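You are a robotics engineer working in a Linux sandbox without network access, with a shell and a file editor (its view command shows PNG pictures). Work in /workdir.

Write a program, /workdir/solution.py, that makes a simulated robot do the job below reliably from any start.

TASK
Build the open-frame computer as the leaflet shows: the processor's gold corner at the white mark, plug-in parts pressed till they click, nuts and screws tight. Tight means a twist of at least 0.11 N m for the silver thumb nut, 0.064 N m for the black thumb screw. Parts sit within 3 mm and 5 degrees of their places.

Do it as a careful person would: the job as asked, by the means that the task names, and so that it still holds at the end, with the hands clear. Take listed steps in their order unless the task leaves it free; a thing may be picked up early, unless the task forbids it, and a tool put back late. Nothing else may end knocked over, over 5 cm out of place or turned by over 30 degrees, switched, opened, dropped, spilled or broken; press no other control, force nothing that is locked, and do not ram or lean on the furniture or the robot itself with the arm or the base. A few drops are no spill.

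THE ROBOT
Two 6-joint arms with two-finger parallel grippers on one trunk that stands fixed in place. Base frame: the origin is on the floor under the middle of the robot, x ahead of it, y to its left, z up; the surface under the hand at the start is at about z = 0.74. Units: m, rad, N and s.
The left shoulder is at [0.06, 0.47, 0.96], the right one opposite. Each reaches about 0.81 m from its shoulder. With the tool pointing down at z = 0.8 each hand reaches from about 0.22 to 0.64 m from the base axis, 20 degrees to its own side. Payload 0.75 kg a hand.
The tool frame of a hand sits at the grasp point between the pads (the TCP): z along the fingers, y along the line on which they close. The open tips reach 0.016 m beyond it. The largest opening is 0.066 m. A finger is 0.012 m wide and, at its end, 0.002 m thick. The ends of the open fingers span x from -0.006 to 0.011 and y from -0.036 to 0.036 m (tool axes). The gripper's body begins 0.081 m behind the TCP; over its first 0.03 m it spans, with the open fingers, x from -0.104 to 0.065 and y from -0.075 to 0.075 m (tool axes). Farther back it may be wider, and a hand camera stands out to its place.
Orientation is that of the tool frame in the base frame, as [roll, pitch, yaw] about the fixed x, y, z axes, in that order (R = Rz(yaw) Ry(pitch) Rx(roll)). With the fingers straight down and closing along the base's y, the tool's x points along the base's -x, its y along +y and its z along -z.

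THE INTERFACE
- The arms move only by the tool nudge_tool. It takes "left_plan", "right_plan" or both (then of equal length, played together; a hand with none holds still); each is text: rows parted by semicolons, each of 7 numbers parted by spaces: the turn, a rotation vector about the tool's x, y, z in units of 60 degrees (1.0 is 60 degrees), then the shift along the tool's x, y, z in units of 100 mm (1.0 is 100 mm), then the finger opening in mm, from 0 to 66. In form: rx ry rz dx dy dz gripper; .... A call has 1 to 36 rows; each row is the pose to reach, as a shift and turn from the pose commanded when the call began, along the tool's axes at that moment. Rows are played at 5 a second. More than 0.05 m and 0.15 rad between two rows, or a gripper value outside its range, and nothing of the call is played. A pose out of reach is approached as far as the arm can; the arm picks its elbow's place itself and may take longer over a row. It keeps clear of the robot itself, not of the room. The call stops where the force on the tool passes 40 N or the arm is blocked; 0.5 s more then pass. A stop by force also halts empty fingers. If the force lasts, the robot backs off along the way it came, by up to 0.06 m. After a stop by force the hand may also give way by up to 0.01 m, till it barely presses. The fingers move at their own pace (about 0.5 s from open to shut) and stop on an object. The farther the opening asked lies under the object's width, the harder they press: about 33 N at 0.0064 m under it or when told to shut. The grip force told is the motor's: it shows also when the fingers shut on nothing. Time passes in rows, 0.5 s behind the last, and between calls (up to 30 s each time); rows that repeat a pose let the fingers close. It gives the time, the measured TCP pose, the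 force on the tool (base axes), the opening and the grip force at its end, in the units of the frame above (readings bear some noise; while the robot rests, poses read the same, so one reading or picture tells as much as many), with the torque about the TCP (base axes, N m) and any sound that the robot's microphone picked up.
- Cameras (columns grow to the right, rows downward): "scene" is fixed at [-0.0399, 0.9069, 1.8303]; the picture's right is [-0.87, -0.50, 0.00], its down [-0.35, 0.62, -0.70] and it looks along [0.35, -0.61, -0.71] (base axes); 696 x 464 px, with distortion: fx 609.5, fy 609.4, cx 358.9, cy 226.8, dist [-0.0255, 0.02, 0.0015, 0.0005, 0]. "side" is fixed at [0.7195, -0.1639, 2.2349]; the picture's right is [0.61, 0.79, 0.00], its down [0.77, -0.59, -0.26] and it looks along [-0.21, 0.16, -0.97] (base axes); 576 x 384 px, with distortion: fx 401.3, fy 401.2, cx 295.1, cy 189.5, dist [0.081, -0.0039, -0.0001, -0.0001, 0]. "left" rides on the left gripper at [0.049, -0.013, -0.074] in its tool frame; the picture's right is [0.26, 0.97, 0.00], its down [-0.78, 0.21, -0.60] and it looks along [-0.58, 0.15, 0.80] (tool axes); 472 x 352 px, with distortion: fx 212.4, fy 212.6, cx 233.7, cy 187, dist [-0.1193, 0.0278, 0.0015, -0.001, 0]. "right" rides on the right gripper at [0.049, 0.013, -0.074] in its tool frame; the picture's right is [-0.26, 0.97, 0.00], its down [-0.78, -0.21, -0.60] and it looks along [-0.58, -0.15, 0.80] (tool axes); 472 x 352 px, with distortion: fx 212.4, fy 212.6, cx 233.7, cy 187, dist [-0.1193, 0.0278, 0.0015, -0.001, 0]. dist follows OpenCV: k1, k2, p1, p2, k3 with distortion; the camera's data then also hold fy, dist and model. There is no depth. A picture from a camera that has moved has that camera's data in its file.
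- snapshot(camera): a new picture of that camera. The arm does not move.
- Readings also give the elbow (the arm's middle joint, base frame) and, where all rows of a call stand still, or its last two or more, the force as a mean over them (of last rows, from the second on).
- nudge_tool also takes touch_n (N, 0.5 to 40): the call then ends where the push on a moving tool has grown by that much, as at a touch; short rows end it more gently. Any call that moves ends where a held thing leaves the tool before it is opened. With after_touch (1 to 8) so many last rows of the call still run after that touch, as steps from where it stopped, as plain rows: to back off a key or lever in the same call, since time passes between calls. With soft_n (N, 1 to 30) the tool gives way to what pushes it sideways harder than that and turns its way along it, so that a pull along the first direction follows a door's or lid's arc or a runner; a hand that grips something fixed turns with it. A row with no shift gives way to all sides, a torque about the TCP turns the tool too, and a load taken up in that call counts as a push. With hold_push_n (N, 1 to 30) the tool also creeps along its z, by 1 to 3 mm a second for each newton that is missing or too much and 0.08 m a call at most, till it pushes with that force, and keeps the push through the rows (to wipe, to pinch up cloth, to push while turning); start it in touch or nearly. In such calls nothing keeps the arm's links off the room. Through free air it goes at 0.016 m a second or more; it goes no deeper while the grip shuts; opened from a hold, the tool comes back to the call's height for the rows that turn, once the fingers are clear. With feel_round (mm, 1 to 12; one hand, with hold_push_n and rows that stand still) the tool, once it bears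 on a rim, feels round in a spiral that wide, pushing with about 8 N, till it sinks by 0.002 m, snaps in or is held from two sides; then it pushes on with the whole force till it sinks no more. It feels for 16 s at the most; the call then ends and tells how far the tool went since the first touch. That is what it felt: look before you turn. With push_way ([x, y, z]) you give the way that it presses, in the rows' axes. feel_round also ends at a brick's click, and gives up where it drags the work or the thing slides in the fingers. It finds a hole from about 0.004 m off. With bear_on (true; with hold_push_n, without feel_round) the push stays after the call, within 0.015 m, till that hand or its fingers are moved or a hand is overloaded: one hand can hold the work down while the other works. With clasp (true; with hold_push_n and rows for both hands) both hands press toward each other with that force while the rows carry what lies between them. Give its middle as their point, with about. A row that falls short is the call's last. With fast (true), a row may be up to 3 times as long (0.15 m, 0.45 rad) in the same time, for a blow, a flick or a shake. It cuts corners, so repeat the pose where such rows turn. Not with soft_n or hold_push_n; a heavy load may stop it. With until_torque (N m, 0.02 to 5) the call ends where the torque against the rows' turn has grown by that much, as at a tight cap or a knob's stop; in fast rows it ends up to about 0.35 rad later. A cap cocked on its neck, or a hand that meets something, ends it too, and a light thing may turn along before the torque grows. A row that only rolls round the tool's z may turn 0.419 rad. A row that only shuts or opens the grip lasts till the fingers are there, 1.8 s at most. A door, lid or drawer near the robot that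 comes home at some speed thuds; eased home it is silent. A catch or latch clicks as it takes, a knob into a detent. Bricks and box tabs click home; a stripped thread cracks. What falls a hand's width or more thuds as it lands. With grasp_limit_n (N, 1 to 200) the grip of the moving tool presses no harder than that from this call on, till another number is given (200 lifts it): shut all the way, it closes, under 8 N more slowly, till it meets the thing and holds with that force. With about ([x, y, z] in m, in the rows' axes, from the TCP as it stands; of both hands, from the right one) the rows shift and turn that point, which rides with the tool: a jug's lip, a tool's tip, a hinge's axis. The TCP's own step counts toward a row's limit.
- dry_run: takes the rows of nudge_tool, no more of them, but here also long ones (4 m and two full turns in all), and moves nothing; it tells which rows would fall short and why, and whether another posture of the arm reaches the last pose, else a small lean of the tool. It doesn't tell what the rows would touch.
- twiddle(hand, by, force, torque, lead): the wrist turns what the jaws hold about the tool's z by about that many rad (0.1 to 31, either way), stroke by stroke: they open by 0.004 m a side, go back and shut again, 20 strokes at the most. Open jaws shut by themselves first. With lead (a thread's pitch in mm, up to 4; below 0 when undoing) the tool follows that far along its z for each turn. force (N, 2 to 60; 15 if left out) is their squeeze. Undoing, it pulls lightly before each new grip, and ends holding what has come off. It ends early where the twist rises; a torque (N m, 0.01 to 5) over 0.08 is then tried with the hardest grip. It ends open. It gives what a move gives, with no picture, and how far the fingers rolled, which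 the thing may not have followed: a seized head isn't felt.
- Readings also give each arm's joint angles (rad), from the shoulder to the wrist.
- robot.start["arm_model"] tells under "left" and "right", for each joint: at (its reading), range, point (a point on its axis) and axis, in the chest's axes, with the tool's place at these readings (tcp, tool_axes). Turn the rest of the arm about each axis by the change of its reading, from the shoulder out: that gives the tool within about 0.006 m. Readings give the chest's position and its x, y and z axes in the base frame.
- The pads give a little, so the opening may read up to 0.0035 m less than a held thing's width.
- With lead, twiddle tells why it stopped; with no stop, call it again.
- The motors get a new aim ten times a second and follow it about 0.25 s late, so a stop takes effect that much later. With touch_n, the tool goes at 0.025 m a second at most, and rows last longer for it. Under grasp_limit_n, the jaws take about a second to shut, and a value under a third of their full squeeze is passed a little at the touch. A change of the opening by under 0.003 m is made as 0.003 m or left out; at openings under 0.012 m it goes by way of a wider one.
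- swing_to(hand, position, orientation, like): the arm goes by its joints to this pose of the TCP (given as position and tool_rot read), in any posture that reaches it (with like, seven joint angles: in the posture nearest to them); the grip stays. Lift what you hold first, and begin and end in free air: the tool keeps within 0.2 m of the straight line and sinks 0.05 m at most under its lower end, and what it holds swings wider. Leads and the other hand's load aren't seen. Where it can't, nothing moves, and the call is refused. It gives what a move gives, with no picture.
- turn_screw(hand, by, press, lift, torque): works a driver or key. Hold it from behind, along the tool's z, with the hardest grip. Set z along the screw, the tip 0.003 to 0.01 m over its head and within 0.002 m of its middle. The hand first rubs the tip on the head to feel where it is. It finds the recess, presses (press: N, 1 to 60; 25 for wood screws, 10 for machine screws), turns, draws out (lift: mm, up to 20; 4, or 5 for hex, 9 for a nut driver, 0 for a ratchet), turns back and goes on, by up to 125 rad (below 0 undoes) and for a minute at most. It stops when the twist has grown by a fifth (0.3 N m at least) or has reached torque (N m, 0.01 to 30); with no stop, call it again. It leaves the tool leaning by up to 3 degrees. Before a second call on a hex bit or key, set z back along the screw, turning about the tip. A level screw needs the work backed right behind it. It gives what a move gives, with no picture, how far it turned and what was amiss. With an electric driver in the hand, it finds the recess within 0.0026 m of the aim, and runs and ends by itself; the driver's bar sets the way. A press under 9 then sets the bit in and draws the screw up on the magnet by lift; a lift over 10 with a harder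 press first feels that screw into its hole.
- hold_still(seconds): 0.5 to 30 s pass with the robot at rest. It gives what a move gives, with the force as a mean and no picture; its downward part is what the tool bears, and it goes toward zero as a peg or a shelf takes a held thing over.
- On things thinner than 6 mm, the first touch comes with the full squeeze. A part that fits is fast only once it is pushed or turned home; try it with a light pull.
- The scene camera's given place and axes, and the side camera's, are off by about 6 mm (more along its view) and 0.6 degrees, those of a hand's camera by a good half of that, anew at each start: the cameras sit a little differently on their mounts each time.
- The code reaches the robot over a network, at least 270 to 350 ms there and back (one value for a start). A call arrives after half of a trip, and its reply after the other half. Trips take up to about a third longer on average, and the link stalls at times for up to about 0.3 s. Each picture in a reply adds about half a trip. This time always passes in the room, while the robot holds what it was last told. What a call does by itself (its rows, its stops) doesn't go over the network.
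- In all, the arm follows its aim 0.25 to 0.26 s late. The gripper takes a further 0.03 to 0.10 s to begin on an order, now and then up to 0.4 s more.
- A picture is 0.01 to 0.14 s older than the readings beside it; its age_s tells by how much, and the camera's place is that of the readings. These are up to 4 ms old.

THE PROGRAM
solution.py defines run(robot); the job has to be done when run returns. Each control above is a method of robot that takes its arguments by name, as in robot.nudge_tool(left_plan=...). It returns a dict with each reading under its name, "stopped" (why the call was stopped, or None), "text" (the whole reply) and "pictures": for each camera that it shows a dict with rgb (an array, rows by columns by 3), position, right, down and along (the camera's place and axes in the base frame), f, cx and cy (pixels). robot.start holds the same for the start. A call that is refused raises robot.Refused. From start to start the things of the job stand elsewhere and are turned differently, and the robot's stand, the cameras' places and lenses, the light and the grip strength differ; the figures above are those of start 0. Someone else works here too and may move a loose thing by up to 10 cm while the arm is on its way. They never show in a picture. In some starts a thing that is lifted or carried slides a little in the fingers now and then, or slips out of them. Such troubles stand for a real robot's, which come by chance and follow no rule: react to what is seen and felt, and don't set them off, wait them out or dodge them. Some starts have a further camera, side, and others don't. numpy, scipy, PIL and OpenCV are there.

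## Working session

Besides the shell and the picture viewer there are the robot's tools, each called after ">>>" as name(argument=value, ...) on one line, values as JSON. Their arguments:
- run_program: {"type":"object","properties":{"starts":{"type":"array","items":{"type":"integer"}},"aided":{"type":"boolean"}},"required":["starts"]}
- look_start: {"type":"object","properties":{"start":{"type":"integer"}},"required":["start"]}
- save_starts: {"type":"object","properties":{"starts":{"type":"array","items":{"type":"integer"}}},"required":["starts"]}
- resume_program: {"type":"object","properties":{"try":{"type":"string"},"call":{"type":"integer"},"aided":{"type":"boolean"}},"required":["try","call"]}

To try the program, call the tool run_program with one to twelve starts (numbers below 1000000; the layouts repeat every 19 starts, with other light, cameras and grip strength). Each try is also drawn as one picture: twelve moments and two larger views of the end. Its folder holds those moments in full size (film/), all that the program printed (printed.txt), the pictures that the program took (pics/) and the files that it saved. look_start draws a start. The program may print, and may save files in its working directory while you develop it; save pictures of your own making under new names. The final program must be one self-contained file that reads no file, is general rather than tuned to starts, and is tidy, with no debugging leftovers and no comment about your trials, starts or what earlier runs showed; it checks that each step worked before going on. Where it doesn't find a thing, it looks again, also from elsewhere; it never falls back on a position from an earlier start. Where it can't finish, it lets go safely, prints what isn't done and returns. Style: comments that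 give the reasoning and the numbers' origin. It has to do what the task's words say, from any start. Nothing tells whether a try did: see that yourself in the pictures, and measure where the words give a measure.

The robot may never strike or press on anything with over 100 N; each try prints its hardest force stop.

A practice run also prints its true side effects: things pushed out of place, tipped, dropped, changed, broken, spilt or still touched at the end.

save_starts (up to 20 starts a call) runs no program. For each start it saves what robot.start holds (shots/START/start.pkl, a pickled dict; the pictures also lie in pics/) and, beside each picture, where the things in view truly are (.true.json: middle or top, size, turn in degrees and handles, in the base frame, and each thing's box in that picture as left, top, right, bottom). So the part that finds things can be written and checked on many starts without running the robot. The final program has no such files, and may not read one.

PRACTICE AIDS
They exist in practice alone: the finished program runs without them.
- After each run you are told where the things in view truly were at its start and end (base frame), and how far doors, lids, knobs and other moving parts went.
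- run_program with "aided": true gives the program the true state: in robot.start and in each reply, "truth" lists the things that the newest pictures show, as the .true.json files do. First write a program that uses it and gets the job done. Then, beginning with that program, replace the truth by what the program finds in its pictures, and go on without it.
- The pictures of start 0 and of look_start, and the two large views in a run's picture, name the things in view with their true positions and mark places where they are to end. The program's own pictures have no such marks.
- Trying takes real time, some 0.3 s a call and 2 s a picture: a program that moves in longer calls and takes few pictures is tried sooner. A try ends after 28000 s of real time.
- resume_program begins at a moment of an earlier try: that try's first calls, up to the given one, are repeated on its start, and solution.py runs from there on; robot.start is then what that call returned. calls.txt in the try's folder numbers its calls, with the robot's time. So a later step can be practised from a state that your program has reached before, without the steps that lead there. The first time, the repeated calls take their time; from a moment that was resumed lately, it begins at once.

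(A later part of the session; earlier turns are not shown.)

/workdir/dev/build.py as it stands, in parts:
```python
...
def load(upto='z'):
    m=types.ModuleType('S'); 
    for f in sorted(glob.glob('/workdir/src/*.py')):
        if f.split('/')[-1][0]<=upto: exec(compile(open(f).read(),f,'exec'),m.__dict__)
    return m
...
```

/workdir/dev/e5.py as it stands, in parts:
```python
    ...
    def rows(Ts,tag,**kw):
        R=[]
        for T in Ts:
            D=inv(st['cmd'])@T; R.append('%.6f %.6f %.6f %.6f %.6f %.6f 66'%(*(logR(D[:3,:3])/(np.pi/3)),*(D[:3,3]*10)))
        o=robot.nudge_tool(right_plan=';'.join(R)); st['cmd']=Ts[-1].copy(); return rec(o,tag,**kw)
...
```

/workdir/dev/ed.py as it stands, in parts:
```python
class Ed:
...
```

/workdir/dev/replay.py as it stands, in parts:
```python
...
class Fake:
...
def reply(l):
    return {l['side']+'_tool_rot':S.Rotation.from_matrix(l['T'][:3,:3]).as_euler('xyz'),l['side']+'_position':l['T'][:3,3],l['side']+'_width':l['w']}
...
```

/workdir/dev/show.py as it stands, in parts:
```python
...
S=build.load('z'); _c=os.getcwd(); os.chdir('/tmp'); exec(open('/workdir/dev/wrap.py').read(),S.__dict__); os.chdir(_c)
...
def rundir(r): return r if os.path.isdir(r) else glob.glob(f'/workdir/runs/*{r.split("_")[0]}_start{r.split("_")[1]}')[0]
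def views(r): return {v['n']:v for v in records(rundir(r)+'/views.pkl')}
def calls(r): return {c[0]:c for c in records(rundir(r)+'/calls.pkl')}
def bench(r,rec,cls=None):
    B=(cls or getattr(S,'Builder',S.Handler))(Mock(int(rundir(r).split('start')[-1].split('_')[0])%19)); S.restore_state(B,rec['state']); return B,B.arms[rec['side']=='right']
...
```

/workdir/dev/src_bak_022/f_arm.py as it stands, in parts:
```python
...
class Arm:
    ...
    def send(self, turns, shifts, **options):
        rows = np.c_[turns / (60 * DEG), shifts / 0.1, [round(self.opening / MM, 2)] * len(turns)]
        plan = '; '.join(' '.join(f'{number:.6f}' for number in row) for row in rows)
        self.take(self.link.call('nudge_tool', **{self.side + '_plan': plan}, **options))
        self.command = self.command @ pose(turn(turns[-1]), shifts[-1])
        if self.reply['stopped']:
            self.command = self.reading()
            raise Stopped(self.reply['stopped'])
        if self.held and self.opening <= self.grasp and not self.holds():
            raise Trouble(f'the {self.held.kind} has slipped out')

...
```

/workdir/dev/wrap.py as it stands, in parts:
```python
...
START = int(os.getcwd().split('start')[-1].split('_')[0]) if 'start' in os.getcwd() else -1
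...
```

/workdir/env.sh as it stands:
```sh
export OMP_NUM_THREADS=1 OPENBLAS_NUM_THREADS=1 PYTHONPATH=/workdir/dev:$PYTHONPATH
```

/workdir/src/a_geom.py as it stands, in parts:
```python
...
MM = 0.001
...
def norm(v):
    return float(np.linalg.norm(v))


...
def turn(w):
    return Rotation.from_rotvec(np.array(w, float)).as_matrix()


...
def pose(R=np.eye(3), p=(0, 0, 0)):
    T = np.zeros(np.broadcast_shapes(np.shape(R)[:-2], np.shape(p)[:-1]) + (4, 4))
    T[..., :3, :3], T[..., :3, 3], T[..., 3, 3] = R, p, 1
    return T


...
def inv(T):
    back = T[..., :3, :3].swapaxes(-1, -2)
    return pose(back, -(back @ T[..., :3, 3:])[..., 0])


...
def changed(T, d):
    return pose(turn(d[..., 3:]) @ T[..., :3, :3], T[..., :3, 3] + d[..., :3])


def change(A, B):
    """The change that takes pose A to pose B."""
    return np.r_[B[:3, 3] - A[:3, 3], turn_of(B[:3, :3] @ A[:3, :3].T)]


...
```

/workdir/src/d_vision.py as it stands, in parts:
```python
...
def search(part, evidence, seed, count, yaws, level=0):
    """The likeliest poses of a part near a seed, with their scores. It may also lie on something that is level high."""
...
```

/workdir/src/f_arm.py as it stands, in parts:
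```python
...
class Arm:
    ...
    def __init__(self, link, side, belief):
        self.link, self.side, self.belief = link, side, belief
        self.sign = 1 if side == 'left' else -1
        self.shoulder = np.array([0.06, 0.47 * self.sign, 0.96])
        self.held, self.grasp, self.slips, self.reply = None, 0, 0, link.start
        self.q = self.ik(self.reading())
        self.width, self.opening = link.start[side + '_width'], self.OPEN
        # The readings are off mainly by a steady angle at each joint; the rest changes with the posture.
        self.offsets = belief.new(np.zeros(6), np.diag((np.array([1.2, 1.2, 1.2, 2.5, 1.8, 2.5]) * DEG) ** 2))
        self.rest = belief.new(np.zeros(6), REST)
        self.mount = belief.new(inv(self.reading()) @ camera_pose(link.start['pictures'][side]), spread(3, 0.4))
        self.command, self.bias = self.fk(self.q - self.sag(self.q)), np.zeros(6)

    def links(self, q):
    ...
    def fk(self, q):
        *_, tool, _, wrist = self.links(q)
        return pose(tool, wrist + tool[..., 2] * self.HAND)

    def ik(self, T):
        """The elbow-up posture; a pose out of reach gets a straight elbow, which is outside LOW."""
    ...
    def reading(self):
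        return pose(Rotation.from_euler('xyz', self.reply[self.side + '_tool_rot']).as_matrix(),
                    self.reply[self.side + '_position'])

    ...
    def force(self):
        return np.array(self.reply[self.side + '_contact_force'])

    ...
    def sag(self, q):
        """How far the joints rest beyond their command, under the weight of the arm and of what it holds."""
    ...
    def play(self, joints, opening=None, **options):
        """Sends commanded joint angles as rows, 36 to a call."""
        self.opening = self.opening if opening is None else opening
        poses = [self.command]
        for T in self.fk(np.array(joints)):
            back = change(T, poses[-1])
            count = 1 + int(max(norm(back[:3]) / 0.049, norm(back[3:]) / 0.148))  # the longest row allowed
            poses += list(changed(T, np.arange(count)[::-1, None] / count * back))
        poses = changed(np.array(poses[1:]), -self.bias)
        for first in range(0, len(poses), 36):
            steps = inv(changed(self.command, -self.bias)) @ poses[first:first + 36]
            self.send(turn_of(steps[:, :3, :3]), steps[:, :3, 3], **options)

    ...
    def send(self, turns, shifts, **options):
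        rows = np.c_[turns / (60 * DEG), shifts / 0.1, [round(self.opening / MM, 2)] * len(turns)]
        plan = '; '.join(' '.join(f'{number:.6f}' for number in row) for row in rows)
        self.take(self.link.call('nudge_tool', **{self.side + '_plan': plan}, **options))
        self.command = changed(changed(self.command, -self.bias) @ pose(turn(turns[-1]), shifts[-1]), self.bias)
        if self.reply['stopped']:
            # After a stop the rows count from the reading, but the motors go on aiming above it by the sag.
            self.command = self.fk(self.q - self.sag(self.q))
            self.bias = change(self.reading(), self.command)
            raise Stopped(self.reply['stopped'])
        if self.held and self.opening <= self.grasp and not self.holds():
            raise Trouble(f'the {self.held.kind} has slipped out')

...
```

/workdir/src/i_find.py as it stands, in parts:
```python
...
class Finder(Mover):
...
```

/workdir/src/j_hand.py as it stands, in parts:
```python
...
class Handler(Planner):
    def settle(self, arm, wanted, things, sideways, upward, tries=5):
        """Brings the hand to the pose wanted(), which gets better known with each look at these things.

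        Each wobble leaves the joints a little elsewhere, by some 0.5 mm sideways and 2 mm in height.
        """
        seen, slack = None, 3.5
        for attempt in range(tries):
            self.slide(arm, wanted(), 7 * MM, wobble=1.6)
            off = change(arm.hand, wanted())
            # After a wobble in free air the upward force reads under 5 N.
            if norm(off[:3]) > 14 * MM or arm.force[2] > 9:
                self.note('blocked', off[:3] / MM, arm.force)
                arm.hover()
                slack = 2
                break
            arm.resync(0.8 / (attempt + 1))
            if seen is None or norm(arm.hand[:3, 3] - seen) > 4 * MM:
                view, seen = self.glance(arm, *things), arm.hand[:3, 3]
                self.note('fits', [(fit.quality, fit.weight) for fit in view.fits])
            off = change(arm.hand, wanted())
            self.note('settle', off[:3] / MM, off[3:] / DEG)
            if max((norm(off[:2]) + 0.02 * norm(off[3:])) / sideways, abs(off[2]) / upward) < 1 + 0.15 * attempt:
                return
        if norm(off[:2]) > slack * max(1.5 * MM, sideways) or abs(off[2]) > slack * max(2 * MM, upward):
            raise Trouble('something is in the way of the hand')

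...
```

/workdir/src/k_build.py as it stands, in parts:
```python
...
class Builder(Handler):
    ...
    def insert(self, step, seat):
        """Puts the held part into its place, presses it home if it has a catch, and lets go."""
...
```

```bash
cd /workdir; cat dev/logs.py; cat dev/stops.py; cat dev/wrap.py
```

```text
from replay import *
def folder(n): return glob.glob(f'/workdir/runs/011_start{n}')[0] if n==3 or n>=10 else f'/workdir/runs/010_start{n}'
def load(n):
    B=S.Finder(Fake(n)); L=pickle.load(open(folder(n)+'/log.pkl','rb')); return B,L
def step(B,l):
    arm=B.arms[l['side']=='right']; o=B.arms[l['side']=='left']
    arm.take(reply(l)); return B.view(arm,l['pic'])
def err(A,B_,shape=None):
    c=np.zeros(3) if shape is None else shape.centre
    return np.r_[(S.apply(A,c)-S.apply(B_,c))*1e3,np.degrees(S.norm(S.turn_of(A[:3,:3]@B_[:3,:3].T)))]
def state(n,f="st"):
    B,L=load(n); V={l['side'][0]+l['tag']:step(B,l) for l in L}
    st,fd=pickle.load(open(f"/tmp/{f}{n}.pkl",'rb')); B.belief.restore(st)
    for k in fd: B.things[k].found=True
    return B,V
def zoom(v,p,names,half=.09,size=300):
    px,d=v.project(np.array(p)); r=half*v.f/d; sc=size/2/r
    im=overlay(v,names,3); c=(px+.5)*3
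    M=np.array([[sc/3,0,size/2-c[0]*sc/3],[0,sc/3,size/2-c[1]*sc/3]])
    return cv2.warpAffine(im,M,(size,size),flags=cv2.INTER_AREA)[::-1,::-1]
import sys,re; sys.path.insert(0,'dev')
from show import *
np.set_printoptions(precision=0,suppress=True,linewidth=170)
from scipy.spatial.transform import Rotation as Ro
for r in sys.argv[1:]:
    C=calls(r); V=views(r); B,_=bench(r,V[min(V)])
    log=open(rundir(r)+'/log.txt').read().split('\n'); settled={int(l.split()[0]) for l in log if ' settle ' in l}
    for arm in B.arms:
        cmd=None; sd=arm.side; last=None
        for n in sorted(C):
            c=C[n]
            if sd+'_plan' not in c[2]: continue
            rep=c[3]; rows=np.array([[float(x) for x in w.split()] for w in c[2][sd+'_plan'].split(';')])
            T=S.pose(Ro.from_euler('xyz',rep[sd+'_tool_rot']).as_matrix(),rep[sd+'_position']); q=arm.ik(T)
            if rep['stopped']:
                cmd=T; print(r,n,sd,'STOP dq',-arm.sag(q)*1e3,'dx',S.change(T,arm.fk(q-arm.sag(q)))*1e3,'q',q*100); last=None
            elif cmd is not None:
                cmd=cmd@S.pose(S.turn(rows[-1,:3]*np.pi/3),rows[-1,3:6]*.1)
                if (n in settled or n+1 in settled) and (last is None or np.abs(q-last).max()>.2):
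                    last=q; print('      ',n,'dq',(q-arm.sag(q)-arm.ik(cmd))*1e3,'dx',S.change(cmd,arm.fk(q-arm.sag(q)))*1e3,'q',q*100)


# ---- development wrapper ----
import pickle, os, time, traceback, glob, json
START = int(os.getcwd().split('start')[-1].split('_')[0]) if 'start' in os.getcwd() else -1
def fmt(w):
    if isinstance(w, (float, np.floating)): return '%.3g' % w
    if isinstance(w, (list, tuple, np.ndarray)): return '[' + ' '.join(fmt(x) if not isinstance(x, (float, np.floating)) else '%g' % round(float(x), 3 if np.abs(np.array(w, float)).max() < 1 else 1) for x in w) + ']'
    return str(w)
class Tap:
    def __init__(s, robot):
        s.robot, s.start, s.n, s.t = robot, robot.start, 0, robot.start['t']
        s.log = open('log.txt', 'w'); s.calls = open('calls.pkl', 'wb'); s.Refused = getattr(robot, 'Refused', Exception); s.truth = {}
    cap = 1e9
    def __getattr__(s, name):
        def call(**kw):
            if s.t > getattr(s, 'cap', 1e9): s.cap = 1e9; raise TimeoutError('step cap')
            r = getattr(s.robot, name)(**kw); s.n += 1; s.t = r.get('t') or s.t; s.last = r
            for t in r.get('truth') or []:
                if isinstance(t, dict): s.truth.setdefault(t['name'], []).append((s.t, t))
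            extra = [l for l in r.get('text', '').split('\n') if l and not l.startswith(('t:', 'left', 'right', 'chest', 'stops so far'))]
            if name != 'snapshot' and (extra or r.get('stopped')): s.say('  *', name, r.get('stopped'), ' / '.join(extra)[:400])
            pickle.dump((s.n, name, kw, {k: v for k, v in r.items() if k != 'pictures'}), s.calls); s.calls.flush()
            return r
        return call
    def say(s, *w): s.log.write('%d %.0f ' % (s.n, s.t) + ' '.join(fmt(x) for x in w) + '\n'); s.log.flush()
def snapshot_state(B):
    return dict(catches=list(B.link.catches), slips=B.link.slips, belief=B.belief.saved(), floor=B.floor, clutter=np.packbits(B.clutter > 0) if hasattr(B, 'clutter') else None, things={k: (t.found, t.arm and t.arm.side, {'_base': t.base and t.base.name} | {a: b for a, b in vars(t).items() if a not in ('estimate', 'arm', 'found', 'part', 'base')}) for k, t in B.things.items()},
                arms=[{a: b for a, b in vars(arm).items() if isinstance(b, (np.ndarray, float, int))} for arm in B.arms])
def restore_state(B, st):
    B.belief.restore(st['belief']); B.floor = st['floor']; B.link.catches = list(st.get('catches', [])); B.link.slips = st.get('slips', 0)
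    if st.get('clutter') is not None: B.clutter = np.unpackbits(st['clutter'])[:np.prod(MAP.SHAPE)].reshape(MAP.SHAPE).astype(np.float32)
    for arm, d in zip(B.arms, st['arms']): vars(arm).update(d); arm.held = None
    for k, (f, side, d) in st['things'].items():
        t = B.things[k]; vars(t).update(d); t.found = f; t.arm = side and B.arms[side == 'right']
        t.base = B.things.get(d.get('_base')); vars(t).pop('_base', None)
        if t.arm: t.arm.held = t
def make(cls, robot):
    tap = Tap(robot); resumed = robot.start['t'] > 0; os.makedirs('/workdir/states', exist_ok=True)
    if resumed: tap.start = pickle.load(open(f'/workdir/shots/{START % 19}/start.pkl', 'rb'))
    class Dev(cls):
        def note(s, *w): tap.say(*w)
        def view(s, arm, picture=None):
            picture = picture or s.link.call('snapshot', camera=arm.side)['pictures'][arm.side]
            pickle.dump(dict(n=tap.n, side=arm.side, pic=picture, state=snapshot_state(s)), views); views.flush()
            return super().view(arm, picture)
        def mark(s, label):
            s.fingers_to(s.arms[0], s.arms[0].opening, 1)
            pickle.dump((label, snapshot_state(s)), open(f'/workdir/states/{START}_{tap.t:.1f}.pkl', 'wb')); tap.say('MARK', label)
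    views = open('views.pkl', 'wb'); B = Dev(tap); B.label = None; B.tap = tap
    if resumed:
        f = min(glob.glob(f'/workdir/states/{START}_*.pkl'), key=lambda f: abs(float(f.split('_')[-1][:-4]) - robot.start['t']))
        B.label, st = pickle.load(open(f, 'rb')); restore_state(B, st); tap.say('resumed', f, B.label)
        for arm in B.arms: arm.reply = robot.start
    return B
def small_truth(B, kind):
    ts = [t for f in glob.glob(f'/workdir/shots/{START % 19}/pics/*.true.json') for t in json.load(open(f))['things'] if 'thumb ' + kind in t['name']]
    ts = list({tuple(t['centre']): t for t in ts}.values())
    new = [(tt, t) for k, v in B.tap.truth.items() if 'thumb ' + kind in k for tt, t in v]
    if new:
        last = max(tt for tt, t in new); now = [t for tt, t in new if tt == last]
        if len(now) == 2: ts = now
        else:
            B.known = getattr(B, 'known', {}); old = B.known.get(kind, ts)
            k = int(np.argmin([norm(np.array(o['centre']) - now[0]['centre']) for o in old])); ts = [now[0], old[1 - k]]
        B.known = {**getattr(B, 'known', {}), kind: ts}
    return sorted((t for t in ts if abs(t['centre'][1] - B.things['frame'].T[1, 3]) > .13 and t['centre'][2] < .78), key=lambda t: (t['tilt'], t['centre'][1]))
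def tell(B, word):
    for k, v in B.tap.truth.items():
        if word in k:
            for tt, t in v[-2:]:
                if tt == v[-1][0]: B.note('   truth', k, tt, t['centre'], t['yaw'], t['tilt'], t['foot_top_z'])
def self_shift(B):
    t = [v for k, v in B.tap.truth.items() if k == 'card holder'][0][-1][1]
    return np.r_[B.things['right tray'].T[:2, 3] - t['centre'][:2], 0]
```

```bash
cd /workdir; . ./env.sh; timeout 200 python3 dev/stops.py 28_133 2>&1 | cut -c1-170 | head -90
```

```text
28_133 295 left STOP dq [ -0. -25. -10.   0.  -0.  -0.] dx [  4.  -6.  16. -30. -19.  -0.] q [-100.   79.  126.    1.  103.   56.]
28_133 299 left STOP dq [ -0. -25. -10.   0.  -0.  -0.] dx [  4.  -6.  16. -30. -19.  -0.] q [-100.   79.  126.    1.  104.   62.]
       307 dq [ -6. -18.  -0. -11.  -7.  -4.] dx [  1.  -5.   4. -21. -16.   6.] q [ -64.   43.  214.   50.   92. -264.]
       326 dq [ -2. -11.  13. -46.  -2.  32.] dx [ -1.  -5.   3. -21. -12.   9.] q [   6.   25.  239.  -66.   61. -103.]
28_133 422 left STOP dq [ -0. -28. -12.  -3.  -2.  -0.] dx [  7.  -3.  23. -17. -38.   2.] q [ -36.  102.   88.  -54.   93. -193.]
28_133 470 left STOP dq [ -0. -13.  -5.   1.   3.  -0.] dx [  3.  -3.   5. -12. -14.  -0.] q [ -86.   34.  250.  172.   37. -255.]
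       480 dq [  5. -12.   2. -15.   3.  10.] dx [  0.  -0.   4. -13.  -2.   6.] q [-48.  32. 209. -15.  79. -45.]
       495 dq [  4.  -7.   3. -10.   3.   7.] dx [-0.  1.  3. -6.  6.  2.] q [-90.  70. 138.  -8. 109. -92.]
       519 dq [  7. -15.   3. -13.  -0.  12.] dx [  2.  -0.   5. -16.  -5.   4.] q [-63.  39. 195.  -8.  85. -64.]
       534 dq [ 6. -8. -1. -8.  2.  4.] dx [  2.   0.   4. -10.   0.   6.] q [-89.  63. 152.  -4. 100. -92.]
       583 dq [  4. -13.   5.  25.   5. -30.] dx [  0.   1.   7. -11.  -6.  -2.] q [ -11.   81.  160. -260.   37.   84.]
       596 dq [ 2. -5. 11. -3.  2.  8.] dx [-2.  1.  0. -3.  0. -2.] q [   2.   95.  129. -118.  116.  210.]
       610 dq [  5. -16.  -3. -15.   0.   6.] dx [  2.  -1.  10. -20. -11.   3.] q [-44.  84.  98.  18. 123.  93.]
       622 dq [ 2. -5.  8.  4.  2. -8.] dx [-2.  1.  0. -4.  8. -0.] q [  -3.   82.  176. -204.  108.  259.]
       639 dq [  7.  -6.  -1. -14.   6.   2.] dx [ -0.   2.   4. -13.   4.   5.] q [ -34.   97.   63.   -1.  150. -261.]
       656 dq [  2. -10.   3.  -5.   6.  -1.] dx [-0.  1.  4. -3.  4.  4.] q [-105.   81.   89.    3.  136.   46.]
       675 dq [ 10.  -9.   1. -19.   5.  17.] dx [  1.   1.   4. -15.  -6.   4.] q [ -8.  16. 209. -33.  84. 164.]
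       688 dq [  5. -17.   0.  -7.   0.   6.] dx [  1.   1.  10. -18.  -5.   0.] q [-105.   51.  125.  -14.  110.   51.]
       1120 dq [  6. -11.   3.  -6.   4.   4.] dx [ 0.  2.  5. -7. -2.  5.] q [-46.  56. 144.   2. 110. -54.]
       1135 dq [  4. -13.   1.  -4.  -2.  -2.] dx [  2.   0.   6. -11.  -8.   6.] q [-68.  64. 126.   3. 118. -73.]
28_133 191 right STOP dq [ -0. -24. -10.   0.   0.  -0.] dx [  4.   6.  15.  27. -20.  -0.] q [ 91.  74. 135.   8. 107.  90.]
28_133 195 right STOP dq [ -0. -24. -10.   1.   0.  -0.] dx [  4.   6.  15.  27. -20.  -0.] q [ 91.  74. 135.   8. 107. 118.]
       221 dq [  1. -25.  -5.  -9.   1.  -1.] dx [  4.   5.  10.  21. -20.   7.] q [104.  75. 155. -23. 138. -52.]
       234 dq [  2. -23.  -4.  -2.   2.  -7.] dx [  2.   4.  15.  20. -18.  10.] q [101.  77. 126.   6.  85. -13.]
       713 dq [ -1.  -5.  -7.  28.   0. -23.] dx [  4.   4.   5.  22. -19.   1.] q [ 14.  36. 195.  60.  86. 126.]
       726 dq [  3. -17.  -7.   7.  -4.  -7.] dx [  2.   5.  14.  21. -22.   6.] q [ 61.  85.  97.  41. 107. 196.]
       751 dq [  1.  -5. -15.  24.   0. -10.] dx [  6.   4.   8.  21. -23.  -3.] q [  5.  75. 139.  49. 108. 144.]
       765 dq [-4. -1.  1. 29.  3. -8.] dx [-2.  2. -1. 24. 10. -3.] q [ 22.  45. 138.  -9. 102.  36.]
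       793 dq [  8.   3. -11.  17.  19.   1.] dx [  4.   5.   6.  23. -16.   4.] q [-16.  63. 195. 180. 102.  50.]
       821 dq [  3.   6.  -5.   6.  -5. -11.] dx [-0.  3. -1.  7. -4. 10.] q [  72.   78.   99.   36.  115. -103.]
       864 dq [  2. -13.  -8.  -6.  -5.   4.] dx [  4.   6.   6.  20. -17.   4.] q [  97.   54.  191.  -44.   81. -283.]
       878 dq [  3.  -9. -13.  -1.   9.   7.] dx [  2.   3.  10.  22. -20.   5.] q [ 50.  59. 222. 275. 129.   3.]
       898 dq [ -2. -16.  -5.   6.  -7.  -6.] dx [  3.   2.  10.  22. -18.   2.] q [ 68.  64. 113.   6. 139.   9.]
       928 dq [ 1. -9. -9.  7. -5. -7.] dx [  2.   4.   7.  19. -14.   6.] q [  68.   65.  118.    6.  132. -289.]
28_133 939 right STOP dq [ -0. -24. -11.   1.   0.  -0.] dx [  3.   3.  16.  22. -27.  -0.] q [ 68.  65. 118.   6. 132.  21.]
28_133 943 right STOP dq [ -0. -24. -11.   1.   0.  -0.] dx [  3.   3.  16.  22. -27.  -0.] q [ 68.  65. 118.   6. 133.  28.]
       1012 dq [  0. -21. -14.   7.  11.  -7.] dx [  7.   5.  14.  20. -26.   7.] q [ 35.  62. 178.  84.  78. 116.]
       1050 dq [  1. -24. -15.   4.  11.  -4.] dx [  6.   4.  16.  17. -28.   7.] q [ 32.  71. 155.  74.  85. 135.]
28_133 1062 right STOP dq [ -0. -23.  -9.   3.   1.  -0.] dx [  7.   3.  15.  13. -29.  -2.] q [ 35.  72. 152.  69.  88. 142.]
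```

```bash
cd /workdir; . ./env.sh; cat > dev/stops2.py <<'E'
import sys,re; sys.path.insert(0,'dev')
from show import *
np.set_printoptions(precision=1,suppress=True,linewidth=170)
from scipy.spatial.transform import Rotation as Ro
out=[]
for r in sys.argv[1:]:
    C=calls(r); B=S.Finder(Fake(int(r.split('_')[1])%19)) if 0 else None
    V=None
    if 'arms' not in globals():
        V=views(r); arms=bench(r,V[min(V)])[0].arms
    log=open(rundir(r)+'/log.txt').read().split('\n'); L={}
    for l in log:
        if l and l.split()[0].isdigit(): L.setdefault(int(l.split()[0]),[]).append(l)
    held=False; H={}
    for n in sorted(C):
        for l in L.get(n,[]):
            if ' LEG ' in l: name=l
            if ' lifted ' in l or ' swing ' in l: held=name
            if ' TOOK ' in l: held=False
        H[n]=held
    for arm in arms:
        sd=arm.side; steps=np.eye(4); stop=None
        for n in sorted(C):
            c=C[n]
            if sd+'_plan' not in c[2]: continue
            rep=c[3]; rows=np.array([[float(x) for x in w.split()] for w in c[2][sd+'_plan'].split(';')])
            T=S.pose(Ro.from_euler('xyz',rep[sd+'_tool_rot']).as_matrix(),rep[sd+'_position']); q=arm.ik(T)
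            if rep['stopped']: stop=(T,q,rep['stopped'],n); steps=np.eye(4); continue
            steps=steps@S.pose(S.turn(rows[-1,:3]*np.pi/3),rows[-1,3:6]*.1)
            ls=' '.join(L.get(n,[])+L.get(n+1,[]))
            if (' settle ' in ls or ' blocked ' in ls) and abs(rep[sd+'_contact_force'][2])<5 and not (H[n] and re.search('cooler|graphics|sound|fan',H[n])):
                out.append((r,sd,n,stop,steps.copy(),q))
pickle.dump(out,open('/tmp/stops.pkl','wb')); print(len(out))
E
timeout 500 python3 dev/stops2.py 28_133 28_134 28_135 28_136 28_137 28_138 28_142 28_143 28_145 28_146 28_150 28_151
cat > /tmp/q.py <<'E'
import sys; sys.path.insert(0,'dev')
from show import *
np.set_printoptions(precision=1,suppress=True,linewidth=170)
out=pickle.load(open('/tmp/stops.pkl','rb')); V=views('28_142'); arms=bench('28_142',V[min(V)])[0].arms
R={}
for r,sd,n,stop,steps,q in out:
    if not stop: continue
    a=arms[sd=='right']; T,qs,why,_=stop; want=a.fk(q-a.sag(q)); A=a.fk(qs-a.sag(qs)); cr=T@steps; bias=S.change(T,A)
    if S.norm(cr[:3,3]-T[:3,3])<.15: continue
    M={'none':cr,'G':A@steps,'bias':S.changed(cr,bias),'joint':a.fk(a.ik(cr)-a.sag(qs)),'Gshift':S.changed(cr,np.r_[bias[:3],0,0,0]),'rotonly':S.changed(cr,np.r_[0,0,0,bias[3:]])}
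    for k,m in M.items(): R.setdefault((why.split(':')[1][:22],k),[]).append(S.change(m,want)*1e3)
for k,v in R.items(): v=np.array(v); print(k,len(v),'mean',v.mean(0),'rms',np.sqrt((v**2).mean(0)))
E
timeout 300 python3 /tmp/q.py
```

```text
1217
(' the torque grew by th', 'none') 286 mean [  5.4   3.6   8.9  13.1 -19.7   8.4] rms [ 6.4  5.8 10.2 22.  20.6  9.6]
(' the torque grew by th', 'G') 286 mean [ 1.2  0.3 -0.5 -3.7  0.6  8.4] rms [3.4 3.  3.1 6.9 6.2 9.6]
(' the torque grew by th', 'bias') 286 mean [ 1.4  0.4 -6.3 -3.7  0.6  8.4] rms [3.6 3.2 8.  6.9 6.2 9.6]
(' the torque grew by th', 'joint') 286 mean [-1.   2.3 -4.   6.5 10.9  8.6] rms [ 3.5  4.8  5.1 15.4 12.7  9.8]
(' the torque grew by th', 'Gshift') 286 mean [  1.4   0.4  -6.3  13.1 -19.7   8.4] rms [ 3.6  3.2  8.  22.  20.6  9.6]
(' the torque grew by th', 'rotonly') 286 mean [ 5.4  3.6  8.9 -3.7  0.6  8.4] rms [ 6.4  5.8 10.2  6.9  6.2  9.6]
(' the force on the tool', 'none') 143 mean [  2.2  -0.1   7.2   0.  -12.7   0. ] rms [ 2.9  2.7  8.4 10.8 14.8  4.2]
(' the force on the tool', 'G') 143 mean [-1.1  0.5 -1.8  3.   7.5  0.2] rms [ 2.3  2.3  3.1  5.  11.6  4.3]
(' the force on the tool', 'bias') 143 mean [-2.3  0.6 -2.   3.   7.5  0.2] rms [ 3.   2.7  5.3  5.  11.6  4.3]
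(' the force on the tool', 'joint') 143 mean [-0.9  1.  -2.5  4.   5.4  0.1] rms [ 2.3  2.8  3.5  9.8 10.8  4.6]
(' the force on the tool', 'Gshift') 143 mean [ -2.3   0.6  -2.    0.  -12.7   0. ] rms [ 3.   2.7  5.3 10.8 14.8  4.2]
(' the force on the tool', 'rotonly') 143 mean [ 2.2 -0.1  7.2  3.   7.5  0.2] rms [ 2.9  2.7  8.4  5.  11.6  4.3]
(' the held thing left t', 'none') 17 mean [  4.5  -0.2   5.4  -2.6 -14.4   1. ] rms [ 4.6  0.6  5.9  3.  15.3  2.1]
(' the held thing left t', 'G') 17 mean [-1.5  0.4 -2.1 -0.6  6.8  0.8] rms [1.7 0.9 2.7 2.2 7.8 2. ]
(' the held thing left t', 'bias') 17 mean [ 0.4  0.2 -0.5 -0.6  6.8  0.8] rms [1.  0.7 3.8 2.2 7.8 2. ]
(' the held thing left t', 'joint') 17 mean [ 0.   1.5 -1.4  3.8  3.4  0.8] rms [ 1.1  3.1  2.3 10.8  6.   2. ]
(' the held thing left t', 'Gshift') 17 mean [  0.4   0.2  -0.5  -2.6 -14.4   1. ] rms [ 1.   0.7  3.8  3.  15.3  2.1]
(' the held thing left t', 'rotonly') 17 mean [ 4.5 -0.2  5.4 -0.6  6.8  0.8] rms [4.6 0.6 5.9 2.2 7.8 2. ]
```

```bash
cd /workdir; . ./env.sh; cat > /tmp/e.py <<'E'
import sys; sys.path.insert(0,'dev')
from ed import Ed
e=Ed('f_arm.py')
e.rep("        self.command, self.bias = self.fk(self.q - self.sag(self.q)), np.zeros(6)\n","        self.command = self.fk(self.q - self.sag(self.q))\n")
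e.rep("""        poses = changed(np.array(poses[1:]), -self.bias)
        for first in range(0, len(poses), 36):
            steps = inv(changed(self.command, -self.bias)) @ poses[first:first + 36]
""","""        for first in range(1, len(poses), 36):
            steps = inv(self.command) @ np.array(poses[first:first + 36])
""")
e.rep("""        self.command = changed(changed(self.command, -self.bias) @ pose(turn(turns[-1]), shifts[-1]), self.bias)
        if self.reply['stopped']:
            # After a stop the rows count from the reading, but the motors go on aiming above it by the sag.
            self.command = self.fk(self.q - self.sag(self.q))
            self.bias = change(self.reading(), self.command)
""","""        self.command = self.command @ pose(turn(turns[-1]), shifts[-1])
        if self.reply['stopped']:  # Then the robot holds the arm where it is.
            self.command = self.fk(self.q - self.sag(self.q))
""")
e=Ed('j_hand.py')
e.rep("if norm(off[:3]) > 14 * MM or arm.force[2] > 9:","if norm(off[:2]) > 14 * MM or abs(off[2]) > 30 * MM or arm.force[2] > 9:")
E
cat dev/ed.py; python3 /tmp/e.py; grep -n "bias" src/*.py dev/dry.py | head; for s in 133 134 135 136 137 138 142 143 145 146 150 151; do echo -n "$s: "; grep TOOK runs/028_start$s/log.txt | awk '{printf "%s ", $(NF-2)}'; grep TOOK runs/028_start$s/log.txt | tail -1 | awk '{print "real", $NF}'; done
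```

```text
class Ed:
    def __init__(s,p): s.p=p if '/' in p else '/workdir/src/'+p; s.s=open(s.p).read()
    def rep(s,a,b,n=1):
        assert s.s.count(a)==n or (n==0 and a in s.s),(s.s.count(a),a); s.s=s.s.replace(a,b); return s.save()
    def cut(s,a,b,new):
        i=s.s.index(a); j=s.s.index(b,i) if b else len(s.s); s.s=s.s[:i]+new+s.s[j:]; return s.save()
    def save(s): open(s.p,'w').write(s.s); return s
dev/dry.py:7:    def __init__(s,n): super().__init__(n); s.o['stopped']=None; s.o['text']=''; s.B=None; s.bias={'left':np.zeros(6),'right':np.zeros(6)}
dev/dry.py:11:            q=a.ik(S.changed(s.cmd[a.side],s.bias[a.side])); T=a.fk(q+a.sag(q)); o[a.side+'_position']=T[:3,3]; o[a.side+'_tool_rot']=S.Rotation.from_matrix(T[:3,:3]).as_euler('xyz')
dev/dry.py:22:                            aim=S.changed(s.cmd[a.side],s.bias[a.side]); s.cmd[a.side]=S.pose(S.Rotation.from_euler('xyz',o[a.side+'_tool_rot']).as_matrix(),o[a.side+'_position']); s.bias[a.side]=S.change(s.cmd[a.side],aim)
133: 107 79 265 304 295 205 96.4 302 83 88.5 228 343 469 85.9 real 4.96e+03
134: 114 56.7 271 294 130 111 94 266 84.7 81.8 129 342 301 86.4 real 4.07e+03
135: 97.1 58 268 263 83 117 83.5 78.2 86 198 329 340 472 74.1 real 4.26e+03
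136: 87.9 77.4 265 292 144 129 108 405 101 206 402 279 305 55.3 real 4.74e+03
137: 94.4 71.7 272 277 299 138 87.6 309 100 237 369 429 478 85.9 real 5.44e+03
138: 114 70.5 258 323 86.7 113 158 269 82 94.1 285 317 304 81.8 real 4.56e+03
142: 102 82.2 271 real 1.03e+03
143: 106 80.6 423 469 84.4 134 86 221 160 86.3 116 470 294 80.5 real 4.49e+03
145: 103 74.9 279 416 295 87.8 125 515 187 real 3.77e+03
146: 100 57.8 302 309 83.8 85.1 82.3 360 92.9 98 132 real 2.98e+03
150: 117 70.4 276 458 229 96.5 104 real 2.22e+03
151: 102 87 273 417 119 78.5 103 304 95.6 69.1 131 289 298 65.3 real 4.25e+03
```

```bash
cd /workdir; cat > dev/lg.sh <<'E'
#!/bin/bash
# lg.sh RUN START FROM TO [all]
f=runs/0$1_start$2/log.txt
if [ -z "$5" ]; then cut -c1-175 $f | awk -v a=$3 -v b=$4 '$1>=a && $1<=b' | grep -v " fits \| looked \| refit \| seek \| MARK "; else cut -c1-175 $f | awk -v a=$3 -v b=$4 '$1>=a && $1<=b'; fi
E
chmod +x dev/lg.sh; for s in 133 134 135 136 137 138 142 143 145 146 150 151; do echo "== $s"; grep -v "in the way of the hand" runs/028_start$s/log.txt | grep "TROUBLE\|FAILED\|not found" | cut -c1-130 | uniq -f2 ; done
```

```text
== 133
23 92 not found []
417 1116 FAILED heat shield Trouble('the heat shield could not be fitted')
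559 1459 TROUBLE cooler the cooler is not where it was
574 1518 TROUBLE cooler no place to look from
1023 2711 TROUBLE screw 2 the fingers do not hold the part
1062 2802 TROUBLE screw 2 stopped in row 4 (right hand): the held thing left the tool; the commanded pose is now the measured one
1084 2864 TROUBLE screw 2 no way to take the screw to its place
1110 2941 FAILED screw 2 o
== 134
28 118 not found []
443 1214 TROUBLE cooler the cooler is not where it was
692 1795 TROUBLE screw 1 stopped in row 1 (right hand): the force on the tool passed its limit at 54 N (the readings are from afte
== 135
30 130 not found []
702 1745 FAILED graphics card Trouble('the graphics card could not be fitted')
868 2214 TROUBLE screw 2 the fingers do not hold the part
996 2589 FAILED screw 2  self.evidence([self.look(place, 0.125, (60, 45, 75) if views else (85, 75, 60), place[None], views)])
== 136
24 92 not found []
757 1929 TROUBLE graphics card the fingers do not hold the part
900 2260 FAILED graphics card Trouble('the graphics card could not be fitted')
1134 2870 FAILED screw 2 Trouble('the screw could not be fitted')
== 137
26 109 not found []
411 1081 FAILED heat shield Trouble('the heat shield could not be fitted')
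819 2040 TROUBLE graphics card stopped in row 4 (right hand): the held thing left the tool; the commanded pose is now the measured
972 2441 TROUBLE screw 1 stopped in row 1 (right hand): the force on the tool passed its limit at 47 N (the readings are from afte
1256 3244 FAILED screw 2 2, 0.04, count in (0, 1, 8, 9))
== 138
26 116 not found []
443 1258 TROUBLE cooler the cooler is not where it was
619 1690 TROUBLE graphics card the graphics card is not where it was
640 1734 TROUBLE graphics card the fingers do not hold the part
749 1957 FAILED graphics card Trouble('the graphics card could not be fitted')
== 142
24 100 not found []
373 1005 FAILED nut 2 Trouble('the nut could not be fitted')
374 1013 FAILED finish o
== 143
27 111 not found []
339 942 TROUBLE nut 2 stopped in row 5 (right hand): the force on the tool passed its limit at 40 N (the readings are from after t
428 1172 FAILED nut 2  1)
722 1888 TROUBLE sound card the sound card is not where it was
762 1976 TROUBLE graphics card the graphics card is not where it was
856 2192 TROUBLE screw 1 the screw does not sit in its place
878 2261 TROUBLE screw 1 no way to take the screw to its place
963 2530 FAILED screw 1                  ~~~~~~~~~~^^^^^^^^
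== 145
26 113 not found []
475 1250 FAILED heat shield Trouble('the heat shield could not be fitted')
740 1947 FAILED cooler    return self.insert(step, seat)
990 2515 FAILED graphics card Trouble('the graphics card could not be fitted')
== 146
24 99 not found []
324 823 FAILED nut 2 Trouble('the nut could not be fitted')
703 1712 TROUBLE graphics card stopped in row 10 (right hand): the held thing left the tool; the commanded pose is now the measure
713 1732 TROUBLE graphics card no way to take the graphics card to its place
745 1796 FAILED graphics card Trouble('the graphics card could not be fitted')
890 2186 TROUBLE screw 1 the fingers do not hold the part
917 2263 FAILED screw 1  self.evidence([self.look(place, 0.125, (60, 45, 75) if views else (85, 75, 60), place[None], views)])
== 150
22 86 not found [nut 2]
274 788 TROUBLE nut 2 the nut was not found
338 1002 FAILED nut 2 o
343 1013 TROUBLE heat shield stopped in row 16 (left hand): the force on the tool passed its limit at 61 N (the readings are from 
363 1060 TROUBLE heat shield stopped in row 5 (left hand): the held thing left the tool; the commanded pose is now the measured on
375 1085 TROUBLE heat shield no way to take the heat shield to its place
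425 1226 FAILED heat shield Trouble('the heat shield could not be fitted')
633 1719 TROUBLE cooler stopped in row 3 (left hand): the force on the tool passed its limit at 40 N (the readings are from after 
707 1888 FAILED cooler    return self.insert(step, seat)
== 151
22 82 not found []
348 915 FAILED nut 2 Trouble('the nut could not be fitted')
359 966 TROUBLE heat shield stopped in row 18 (left hand): the force on the tool passed its limit at 44 N (the readings are from a
```

```bash
cd /workdir; for s in 135 136 137; do echo "== $s"; a=$(grep "STEP graphics" runs/028_start$s/log.txt | cut -d' ' -f1); dev/lg.sh 28 $s $a $((a+105)) | cut -c1-150; done
```

```text
== 135
570 1461 TOOK sound card 198 real 2.46e+03
570 1461 STEP graphics card
570 1461 LEG graphics card right 7.86 False [0.19 -0.049 -0.981] [0.032 0.053 -0.998] [0.528 -0.59 0.816] [0 -1 0] False
572 1471 confirm graphics card 0.35
574 1474 settle [-1.2 -1.5 4] [0.186 0.156 0.317]
575 1477 blocked [-0 -7.2 -10.2] [-9.5 -2.1 17]
576 1478 TROUBLE graphics card something is in the way of the hand
584 1492 again 0.58/2.67
584 1492 LEG graphics card right 9.58 False [0.014 0.33 -0.944] [0.054 0.037 -0.998] [0.482 -0.608 0.816] [0 -1 0] False
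586 1501 confirm graphics card 0.395
588 1504 settle [-1.5 1 2.7] [0.024 -0.154 0.193]
590 1508 settle [-1.7 0 -2] [-0.006 0.012 -0.073]
591 1511 settle [0.6 -0.5 1] [0.092 -0.244 0.006]
592 1513 shut 4.6 1.5
595 1519 swing 0.67@-26 0.32@-53 0.23@-75 0.27@-65 0.28@-43 0.26@-85
595 1519 lifted 1.7 [-50.2 0 -1 0 -26.2 0]
595 1519 LEG graphics card right 4.86 False [0.014 0.002 -1] [-0.238 -0.298 -0.924] [0.519 -0.58 0.816] [0 -1 0] True
599 1529 swing 0.41@1 0.41@1 0.41@1 0.21@7 0.05@-17 0.03@-20
599 1529 tilt 0.673 [-7.5 -5.6 20]
601 1534 settle [4.9 4.4 5.5] [-0.039 -0.011 -0.19]
603 1536 settle [0.7 2.2 3] [-0.007 -0.11 0.179]
605 1536 swing 0.40@0 0.25@5 0.40@0 0.06@-15 0.24@5 0.03@-18
605 1536 tilt 0.354 [-1.6 -2.9 5.4]
608 1542 swing 0.40@0 0.25@5 0.40@0 0.13@-15 0.25@5 0.06@-20
608 1542 tilt 0.368 [1.6 -0.7 1]
612 1549 confirm graphics card 0.449
612 1549 LEG graphics card right 1.22 True [0.717 -0.567 -0.404] [-0.004 0.384 -0.923] [0.456 -0.07 0.759] [0.002 0.001 1] True
614 1558 confirm graphics card 0.532
616 1561 settle [-2.7 -5 2] [-0.161 -0.119 -0.312]
618 1564 settle [1.5 -0.2 1.1] [0.059 -0.439 0.179]
620 1568 settle [-0.8 1.4 -0] [0.019 -0.072 0.307]
621 1570 settle [0.3 0.4 1.8] [-0.033 -0.045 0.282]
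622 1572 shut 36.6 36.6
624 1574 lifted 36.6 [1 -1.6 0.2 1.1 -0.1 -0.4]
629 1595 over [-1.3 -0.9 51.1] [0.348 0.103 0.241] [-1.2 -0.2 -4.6] 36.6
630 1600 blocked [-0.8 -0.1 -21.3] [0.4 0.8 -2.6]
631 1601 TROUBLE graphics card something is in the way of the hand
635 1605 swing 0.56@-0 0.57@-0 0.55@-0 0.56@-0 0.35@-8 0.33@-13
637 1609 LEG graphics card right 0.295 True [-0.032 0.389 -0.921] [-0.021 0.378 -0.925] [0.456 -0.069 0.759] [0.002 0.001 1] True
642 1623 over [-0.9 -0.6 49.8] [0.301 -0.238 0.177] [1.3 1.9 -3.4] 36.6
643 1627 blocked [-0.5 -1.1 -21.4] [-4.3 -4.1 -2.7]
644 1628 TROUBLE graphics card something is in the way of the hand
648 1633 swing 0.53@-0 0.55@-0 0.53@-0 0.56@-0 0.41@-5 0.35@-9
650 1636 LEG graphics card right 0.294 True [-0.04 0.387 -0.921] [-0.021 0.379 -0.925] [0.456 -0.069 0.759] [0.002 0.001 1] True
655 1650 over [-1.1 -0.5 51] [0.414 -0.175 0.2] [2.3 2.6 -4.6] 36.6
656 1654 blocked [0.7 -0.5 -21.5] [-10.8 -7.6 -2.8]
657 1655 TROUBLE graphics card something is in the way of the hand
661 1660 swing 0.56@-0 0.56@-0 0.55@-0 0.54@-0 0.38@-8 0.35@-11
663 1663 LEG graphics card right 0.295 True [-0.042 0.383 -0.923] [-0.022 0.378 -0.926] [0.456 -0.069 0.759] [0.002 0.001 1] True
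668 1677 over [-1.6 -0.1 50.3] [0.174 0.031 0.365] [-5.4 -4.7 -6] 36.6
669 1682 blocked [0.3 -1.3 -22.3] [-6.6 -5.7 -4.4]
670 1683 TROUBLE graphics card something is in the way of the hand
674 1687 swing 0.53@-0 0.53@-0 0.54@-0 0.52@0 0.37@-5 0.35@-10
== 136
746 1907 TOOK sound card 206 real 3.2e+03
746 1907 STEP graphics card
746 1907 LEG graphics card right 9.19 False [0.301 -0.015 -0.953] [0.059 0.028 -0.998] [0.469 -0.504 0.816] [0 -1 0] False
748 1914 confirm graphics card 0.36
750 1917 settle [-2.5 -3.1 -4.5] [-0.066 0.608 -0.268]
752 1920 settle [1.6 -0.2 5.8] [0.459 -0.611 -0.186]
754 1924 settle [-2 -1.4 -2.6] [-0.124 0.328 -0.233]
756 1927 settle [0.5 1 4.1] [0.241 -0.29 -0.06]
757 1929 shut 5.3 1.5
757 1929 TROUBLE graphics card the fingers do not hold the part
766 1945 again 0.53/2.63
766 1945 LEG graphics card right 9.83 False [0.357 -0.07 -0.932] [0.051 0.041 -0.998] [0.484 -0.492 0.816] [0 -1 0] False
768 1954 confirm graphics card 0.455
770 1958 settle [0.6 -0.6 -2.6] [-0.252 -0.065 0.206]
772 1961 settle [0.3 0.3 1.9] [-0.11 -0.017 -0.015]
773 1964 shut 6 1.5
773 1964 TROUBLE graphics card the fingers do not hold the part
782 1979 again 0.51/2.62
782 1979 LEG graphics card right 10.4 False [0.233 0.172 -0.957] [0.058 0.022 -0.998] [0.521 -0.495 0.816] [0 -1 0] False
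784 1988 confirm graphics card 0.401
786 1991 settle [0.9 2.7 0.1] [0.112 -0.397 0.23]
787 1994 settle [0.1 0.3 3.1] [0.072 -0.298 -0.163]
789 1997 settle [-1.3 -1.2 -1.6] [-0.211 0.304 0.018]
791 2000 settle [2.1 -0.2 4] [0.119 -0.655 -0.164]
792 2004 settle [1.3 0.7 5] [0.256 -0.273 -0.037]
793 2006 settle [1.1 0.5 3.3] [0.314 -0.248 -0.145]
794 2008 shut 5 1.5
794 2008 TROUBLE graphics card the fingers do not hold the part
803 2022 again 0.49/2.63
803 2022 LEG graphics card right 11.3 False [0.355 -0.023 -0.935] [0.058 0.029 -0.998] [0.516 -0.504 0.816] [0 -1 0] False
805 2034 confirm graphics card 0.464
807 2037 settle [-0.8 -0.6 -3.9] [-0.278 0.447 -0.265]
809 2041 settle [-0.6 -0.8 -1.2] [-0.148 -0.097 0.094]
810 2044 shut 4.8 1.5
813 2050 swing 0.69@-34 0.71@-35 0.71@-35 0.47@-53 0.30@-68 0.31@-73
813 2050 lifted 1.9 [-62.8 -0 -6.4 0 -34.6 0]
813 2050 LEG graphics card right 4.9 False [0.01 0.002 -1] [0.459 -0.229 -0.858] [0.547 -0.194 0.821] [0 -1 0] True
819 2075 swing 0.61@6 0.61@6 0.61@6 0.61@6 0.61@6 0.34@15
819 2075 tilt 5.45 [8 -13.2 23.5]
821 2082 settle [3.5 4 3.7] [0.012 0.112 -0.056]
823 2085 settle [0 1.7 2.2] [0.191 -0.089 0.024]
825 2085 swing 0.63@-0 0.63@-0 0.63@-0 0.63@-0 0.62@-0 0.31@8
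825 2085 tilt 0.393 [-1.1 -1.9 4.5]
828 2092 swing 0.60@-1 0.60@-1 0.60@-1 0.60@-1 0.60@-1 0.29@9
828 2092 tilt 0.793 [-1.1 -4.1 -2.2]
832 2102 confirm graphics card 0.484
832 2102 LEG graphics card right 1.63 True [0.404 0.764 -0.503] [0 0.503 -0.864] [0.443 0.03 0.759] [0.001 0.003 1] True
835 2120 confirm graphics card 0.498
837 2124 settle [-0.4 1.5 5.1] [0.212 -0.481 0.555]
839 2127 settle [2.2 -1.8 3.5] [0.281 -0.519 -0.476]
841 2131 settle [-1.8 -0 -2.6] [-0.011 0.286 0.147]
843 2134 settle [1.2 -1.2 2.8] [-0.103 -0.243 0.039]
844 2137 settle [0.9 -1.4 1.2] [0.019 -0.006 -0.2]
845 2139 settle [-0.215 -0.831 0.689] [-0.135 -0.036 -0.053]
846 2141 shut 36.7 36.6
848 2143 lifted 36.7 [0.3 1.6 -0.8 -0.7 0.4 -0.4]
== 137
802 1994 TOOK sound card 237 real 3.33e+03
802 1994 STEP graphics card
802 1994 LEG graphics card right 6.16 False [0.038 0.079 -0.996] [0.037 0.054 -0.998] [0.587 -0.56 0.816] [0 -1 0] False
805 2014 confirm graphics card 0.519
807 2017 settle [-1.3 0.1 10.9] [0.412 -0.206 0.097]
809 2020 settle [1.3 -0.6 3.1] [0.241 -0.476 -0.139]
811 2024 settle [-2.4 -0.2 -3.7] [-0.199 0.466 0.068]
813 2027 settle [0.6 -1.6 1] [0.112 -0.289 -0.334]
814 2030 settle [2.7 -0.4 3.4] [0.003 -0.734 -0.143]
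815 2032 settle [1.5 0.9 3.7] [0.322 -0.404 -0.108]
816 2034 settle [-1.2 1.1 1.6] [0.026 0.035 0.182]
817 2036 shut 1.8 1.5
819 2040   * nudge_tool stopped in row 4 (right hand): the held thing left the tool; the commanded pose is now the measured one stopped in row 4 (righ
819 2040 TROUBLE graphics card stopped in row 4 (right hand): the held thing left the tool; the commanded pose is now the measured one
825 2050 again -0.05/-0.71
829 2059 LEG graphics card right 6.93 False [0.219 0.283 -0.934] [0.036 0.055 -0.998] [0.573 -0.549 0.816] [0 -1 0] False
831 2075 confirm graphics card 0.495
833 2079 settle [4 2.7 11.8] [0.7 -1.9 -0.1]
835 2082 settle [1.7 0.7 4.5] [0.145 -0.862 -0.32]
837 2085 settle [-2.8 -0.8 -1.7] [0.079 0.266 0.282]
839 2088 settle [2.2 0.2 5.4] [0.027 -0.874 -0.347]
840 2091 settle [0.5 0.9 2.4] [0.195 -0.291 0.079]
841 2093 shut 1.8 1.5
844 2099 swing 0.83@-12 0.82@-12 0.83@-12 0.82@-15 0.83@-11 0.44@-48
844 2099 lifted 1.8 [-24.4 0 -1.4 -0 -11.1 0]
844 2099 LEG graphics card right 4.66 False [0.008 0.005 -1] [0.166 0.196 -0.967] [0.549 -0.555 0.816] [0 -1 0] True
848 2117 swing 0.51@2 0.54@1 0.51@2 0.51@2 0.54@2 0.50@2
848 2117 tilt 2.22 [-5 -1 26.1]
850 2122 settle [9.2 2.8 2.2] [-0.053 0.421 -0.017]
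852 2125 settle [1.4 1.7 -0.2] [0.251 0.26 -0.338]
854 2125 swing 0.51@0 0.50@0 0.50@0 0.50@0 0.50@0 0.47@0
854 2125 tilt 0.473 [-0.6 -2.1 9.5]
857 2132 swing 0.52@0 0.52@0 0.52@0 0.52@0 0.52@-0 0.51@-0
857 2132 tilt 0.349 [-0 1.4 0]
861 2140 confirm graphics card 0.703
861 2140 LEG graphics card right 1.32 True [0.691 -0.609 -0.389] [0.004 0.384 -0.923] [0.446 -0.022 0.759] [-0.001 0.002 1] True
864 2156 confirm graphics card 0.482
866 2159 settle [-3.9 -2.5 2.5] [-0.247 -0.426 0.127]
867 2162 settle [-0.6 -0.3 2.7] [-0.014 -0.384 0.094]
869 2165 settle [-1.7 -0.6 0] [-0.163 -0.111 0.039]
870 2168 settle [-0.1 -1.3 1.6] [0.06 -0.289 -0.077]
871 2171 settle [1.6 0.8 1.4] [0.099 -0.169 0.1]
872 2173 settle [-0.5 -1 0.4] [0.193 -0.037 -0.307]
873 2175 shut 36.7 36.6
875 2177 lifted 36.7 [-0.9 -1.7 1 1.1 -0.4 -0.2]
880 2199 over [-1.2 2.4 46.2] [0.925 0.103 0.128] [0.7 2.3 -5] 36.7
881 2204 blocked [-0.9 -0.4 -16.5] [-3.3 -3.3 -3]
882 2205 TROUBLE graphics card something is in the way of the hand
886 2209 swing 0.55@0 0.53@0 0.55@0 0.46@-4 0.54@0 0.37@-9
888 2213 LEG graphics card right 0.432 True [0.017 0.402 -0.916] [-0.009 0.376 -0.927] [0.446 -0.022 0.759] [-0.001 0.002 1] True
893 2227 over [-2.4 -1.2 45.9] [0.363 -0.159 0.111] [-3.5 -1.8 -4.7] 36.7
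894 2232 blocked [-0.6 -0.6 -15.7] [-1.6 -1.1 -3.3]
895 2233 TROUBLE graphics card something is in the way of the hand
899 2237 swing 0.54@0 0.55@0 0.42@-3 0.56@0 0.55@0 0.39@-9
901 2242 LEG graphics card right 0.424 True [0.021 0.405 -0.914] [-0.009 0.376 -0.926] [0.446 -0.022 0.759] [-0.001 0.002 1] True
906 2255 over [-1.2 -2.1 46.4] [0.424 -0.348 -0.119] [-7.1 -6.5 -5.6] 36.7
907 2260 blocked [-0.4 1.2 -15.1] [-8.2 -8.1 -4.3]
```

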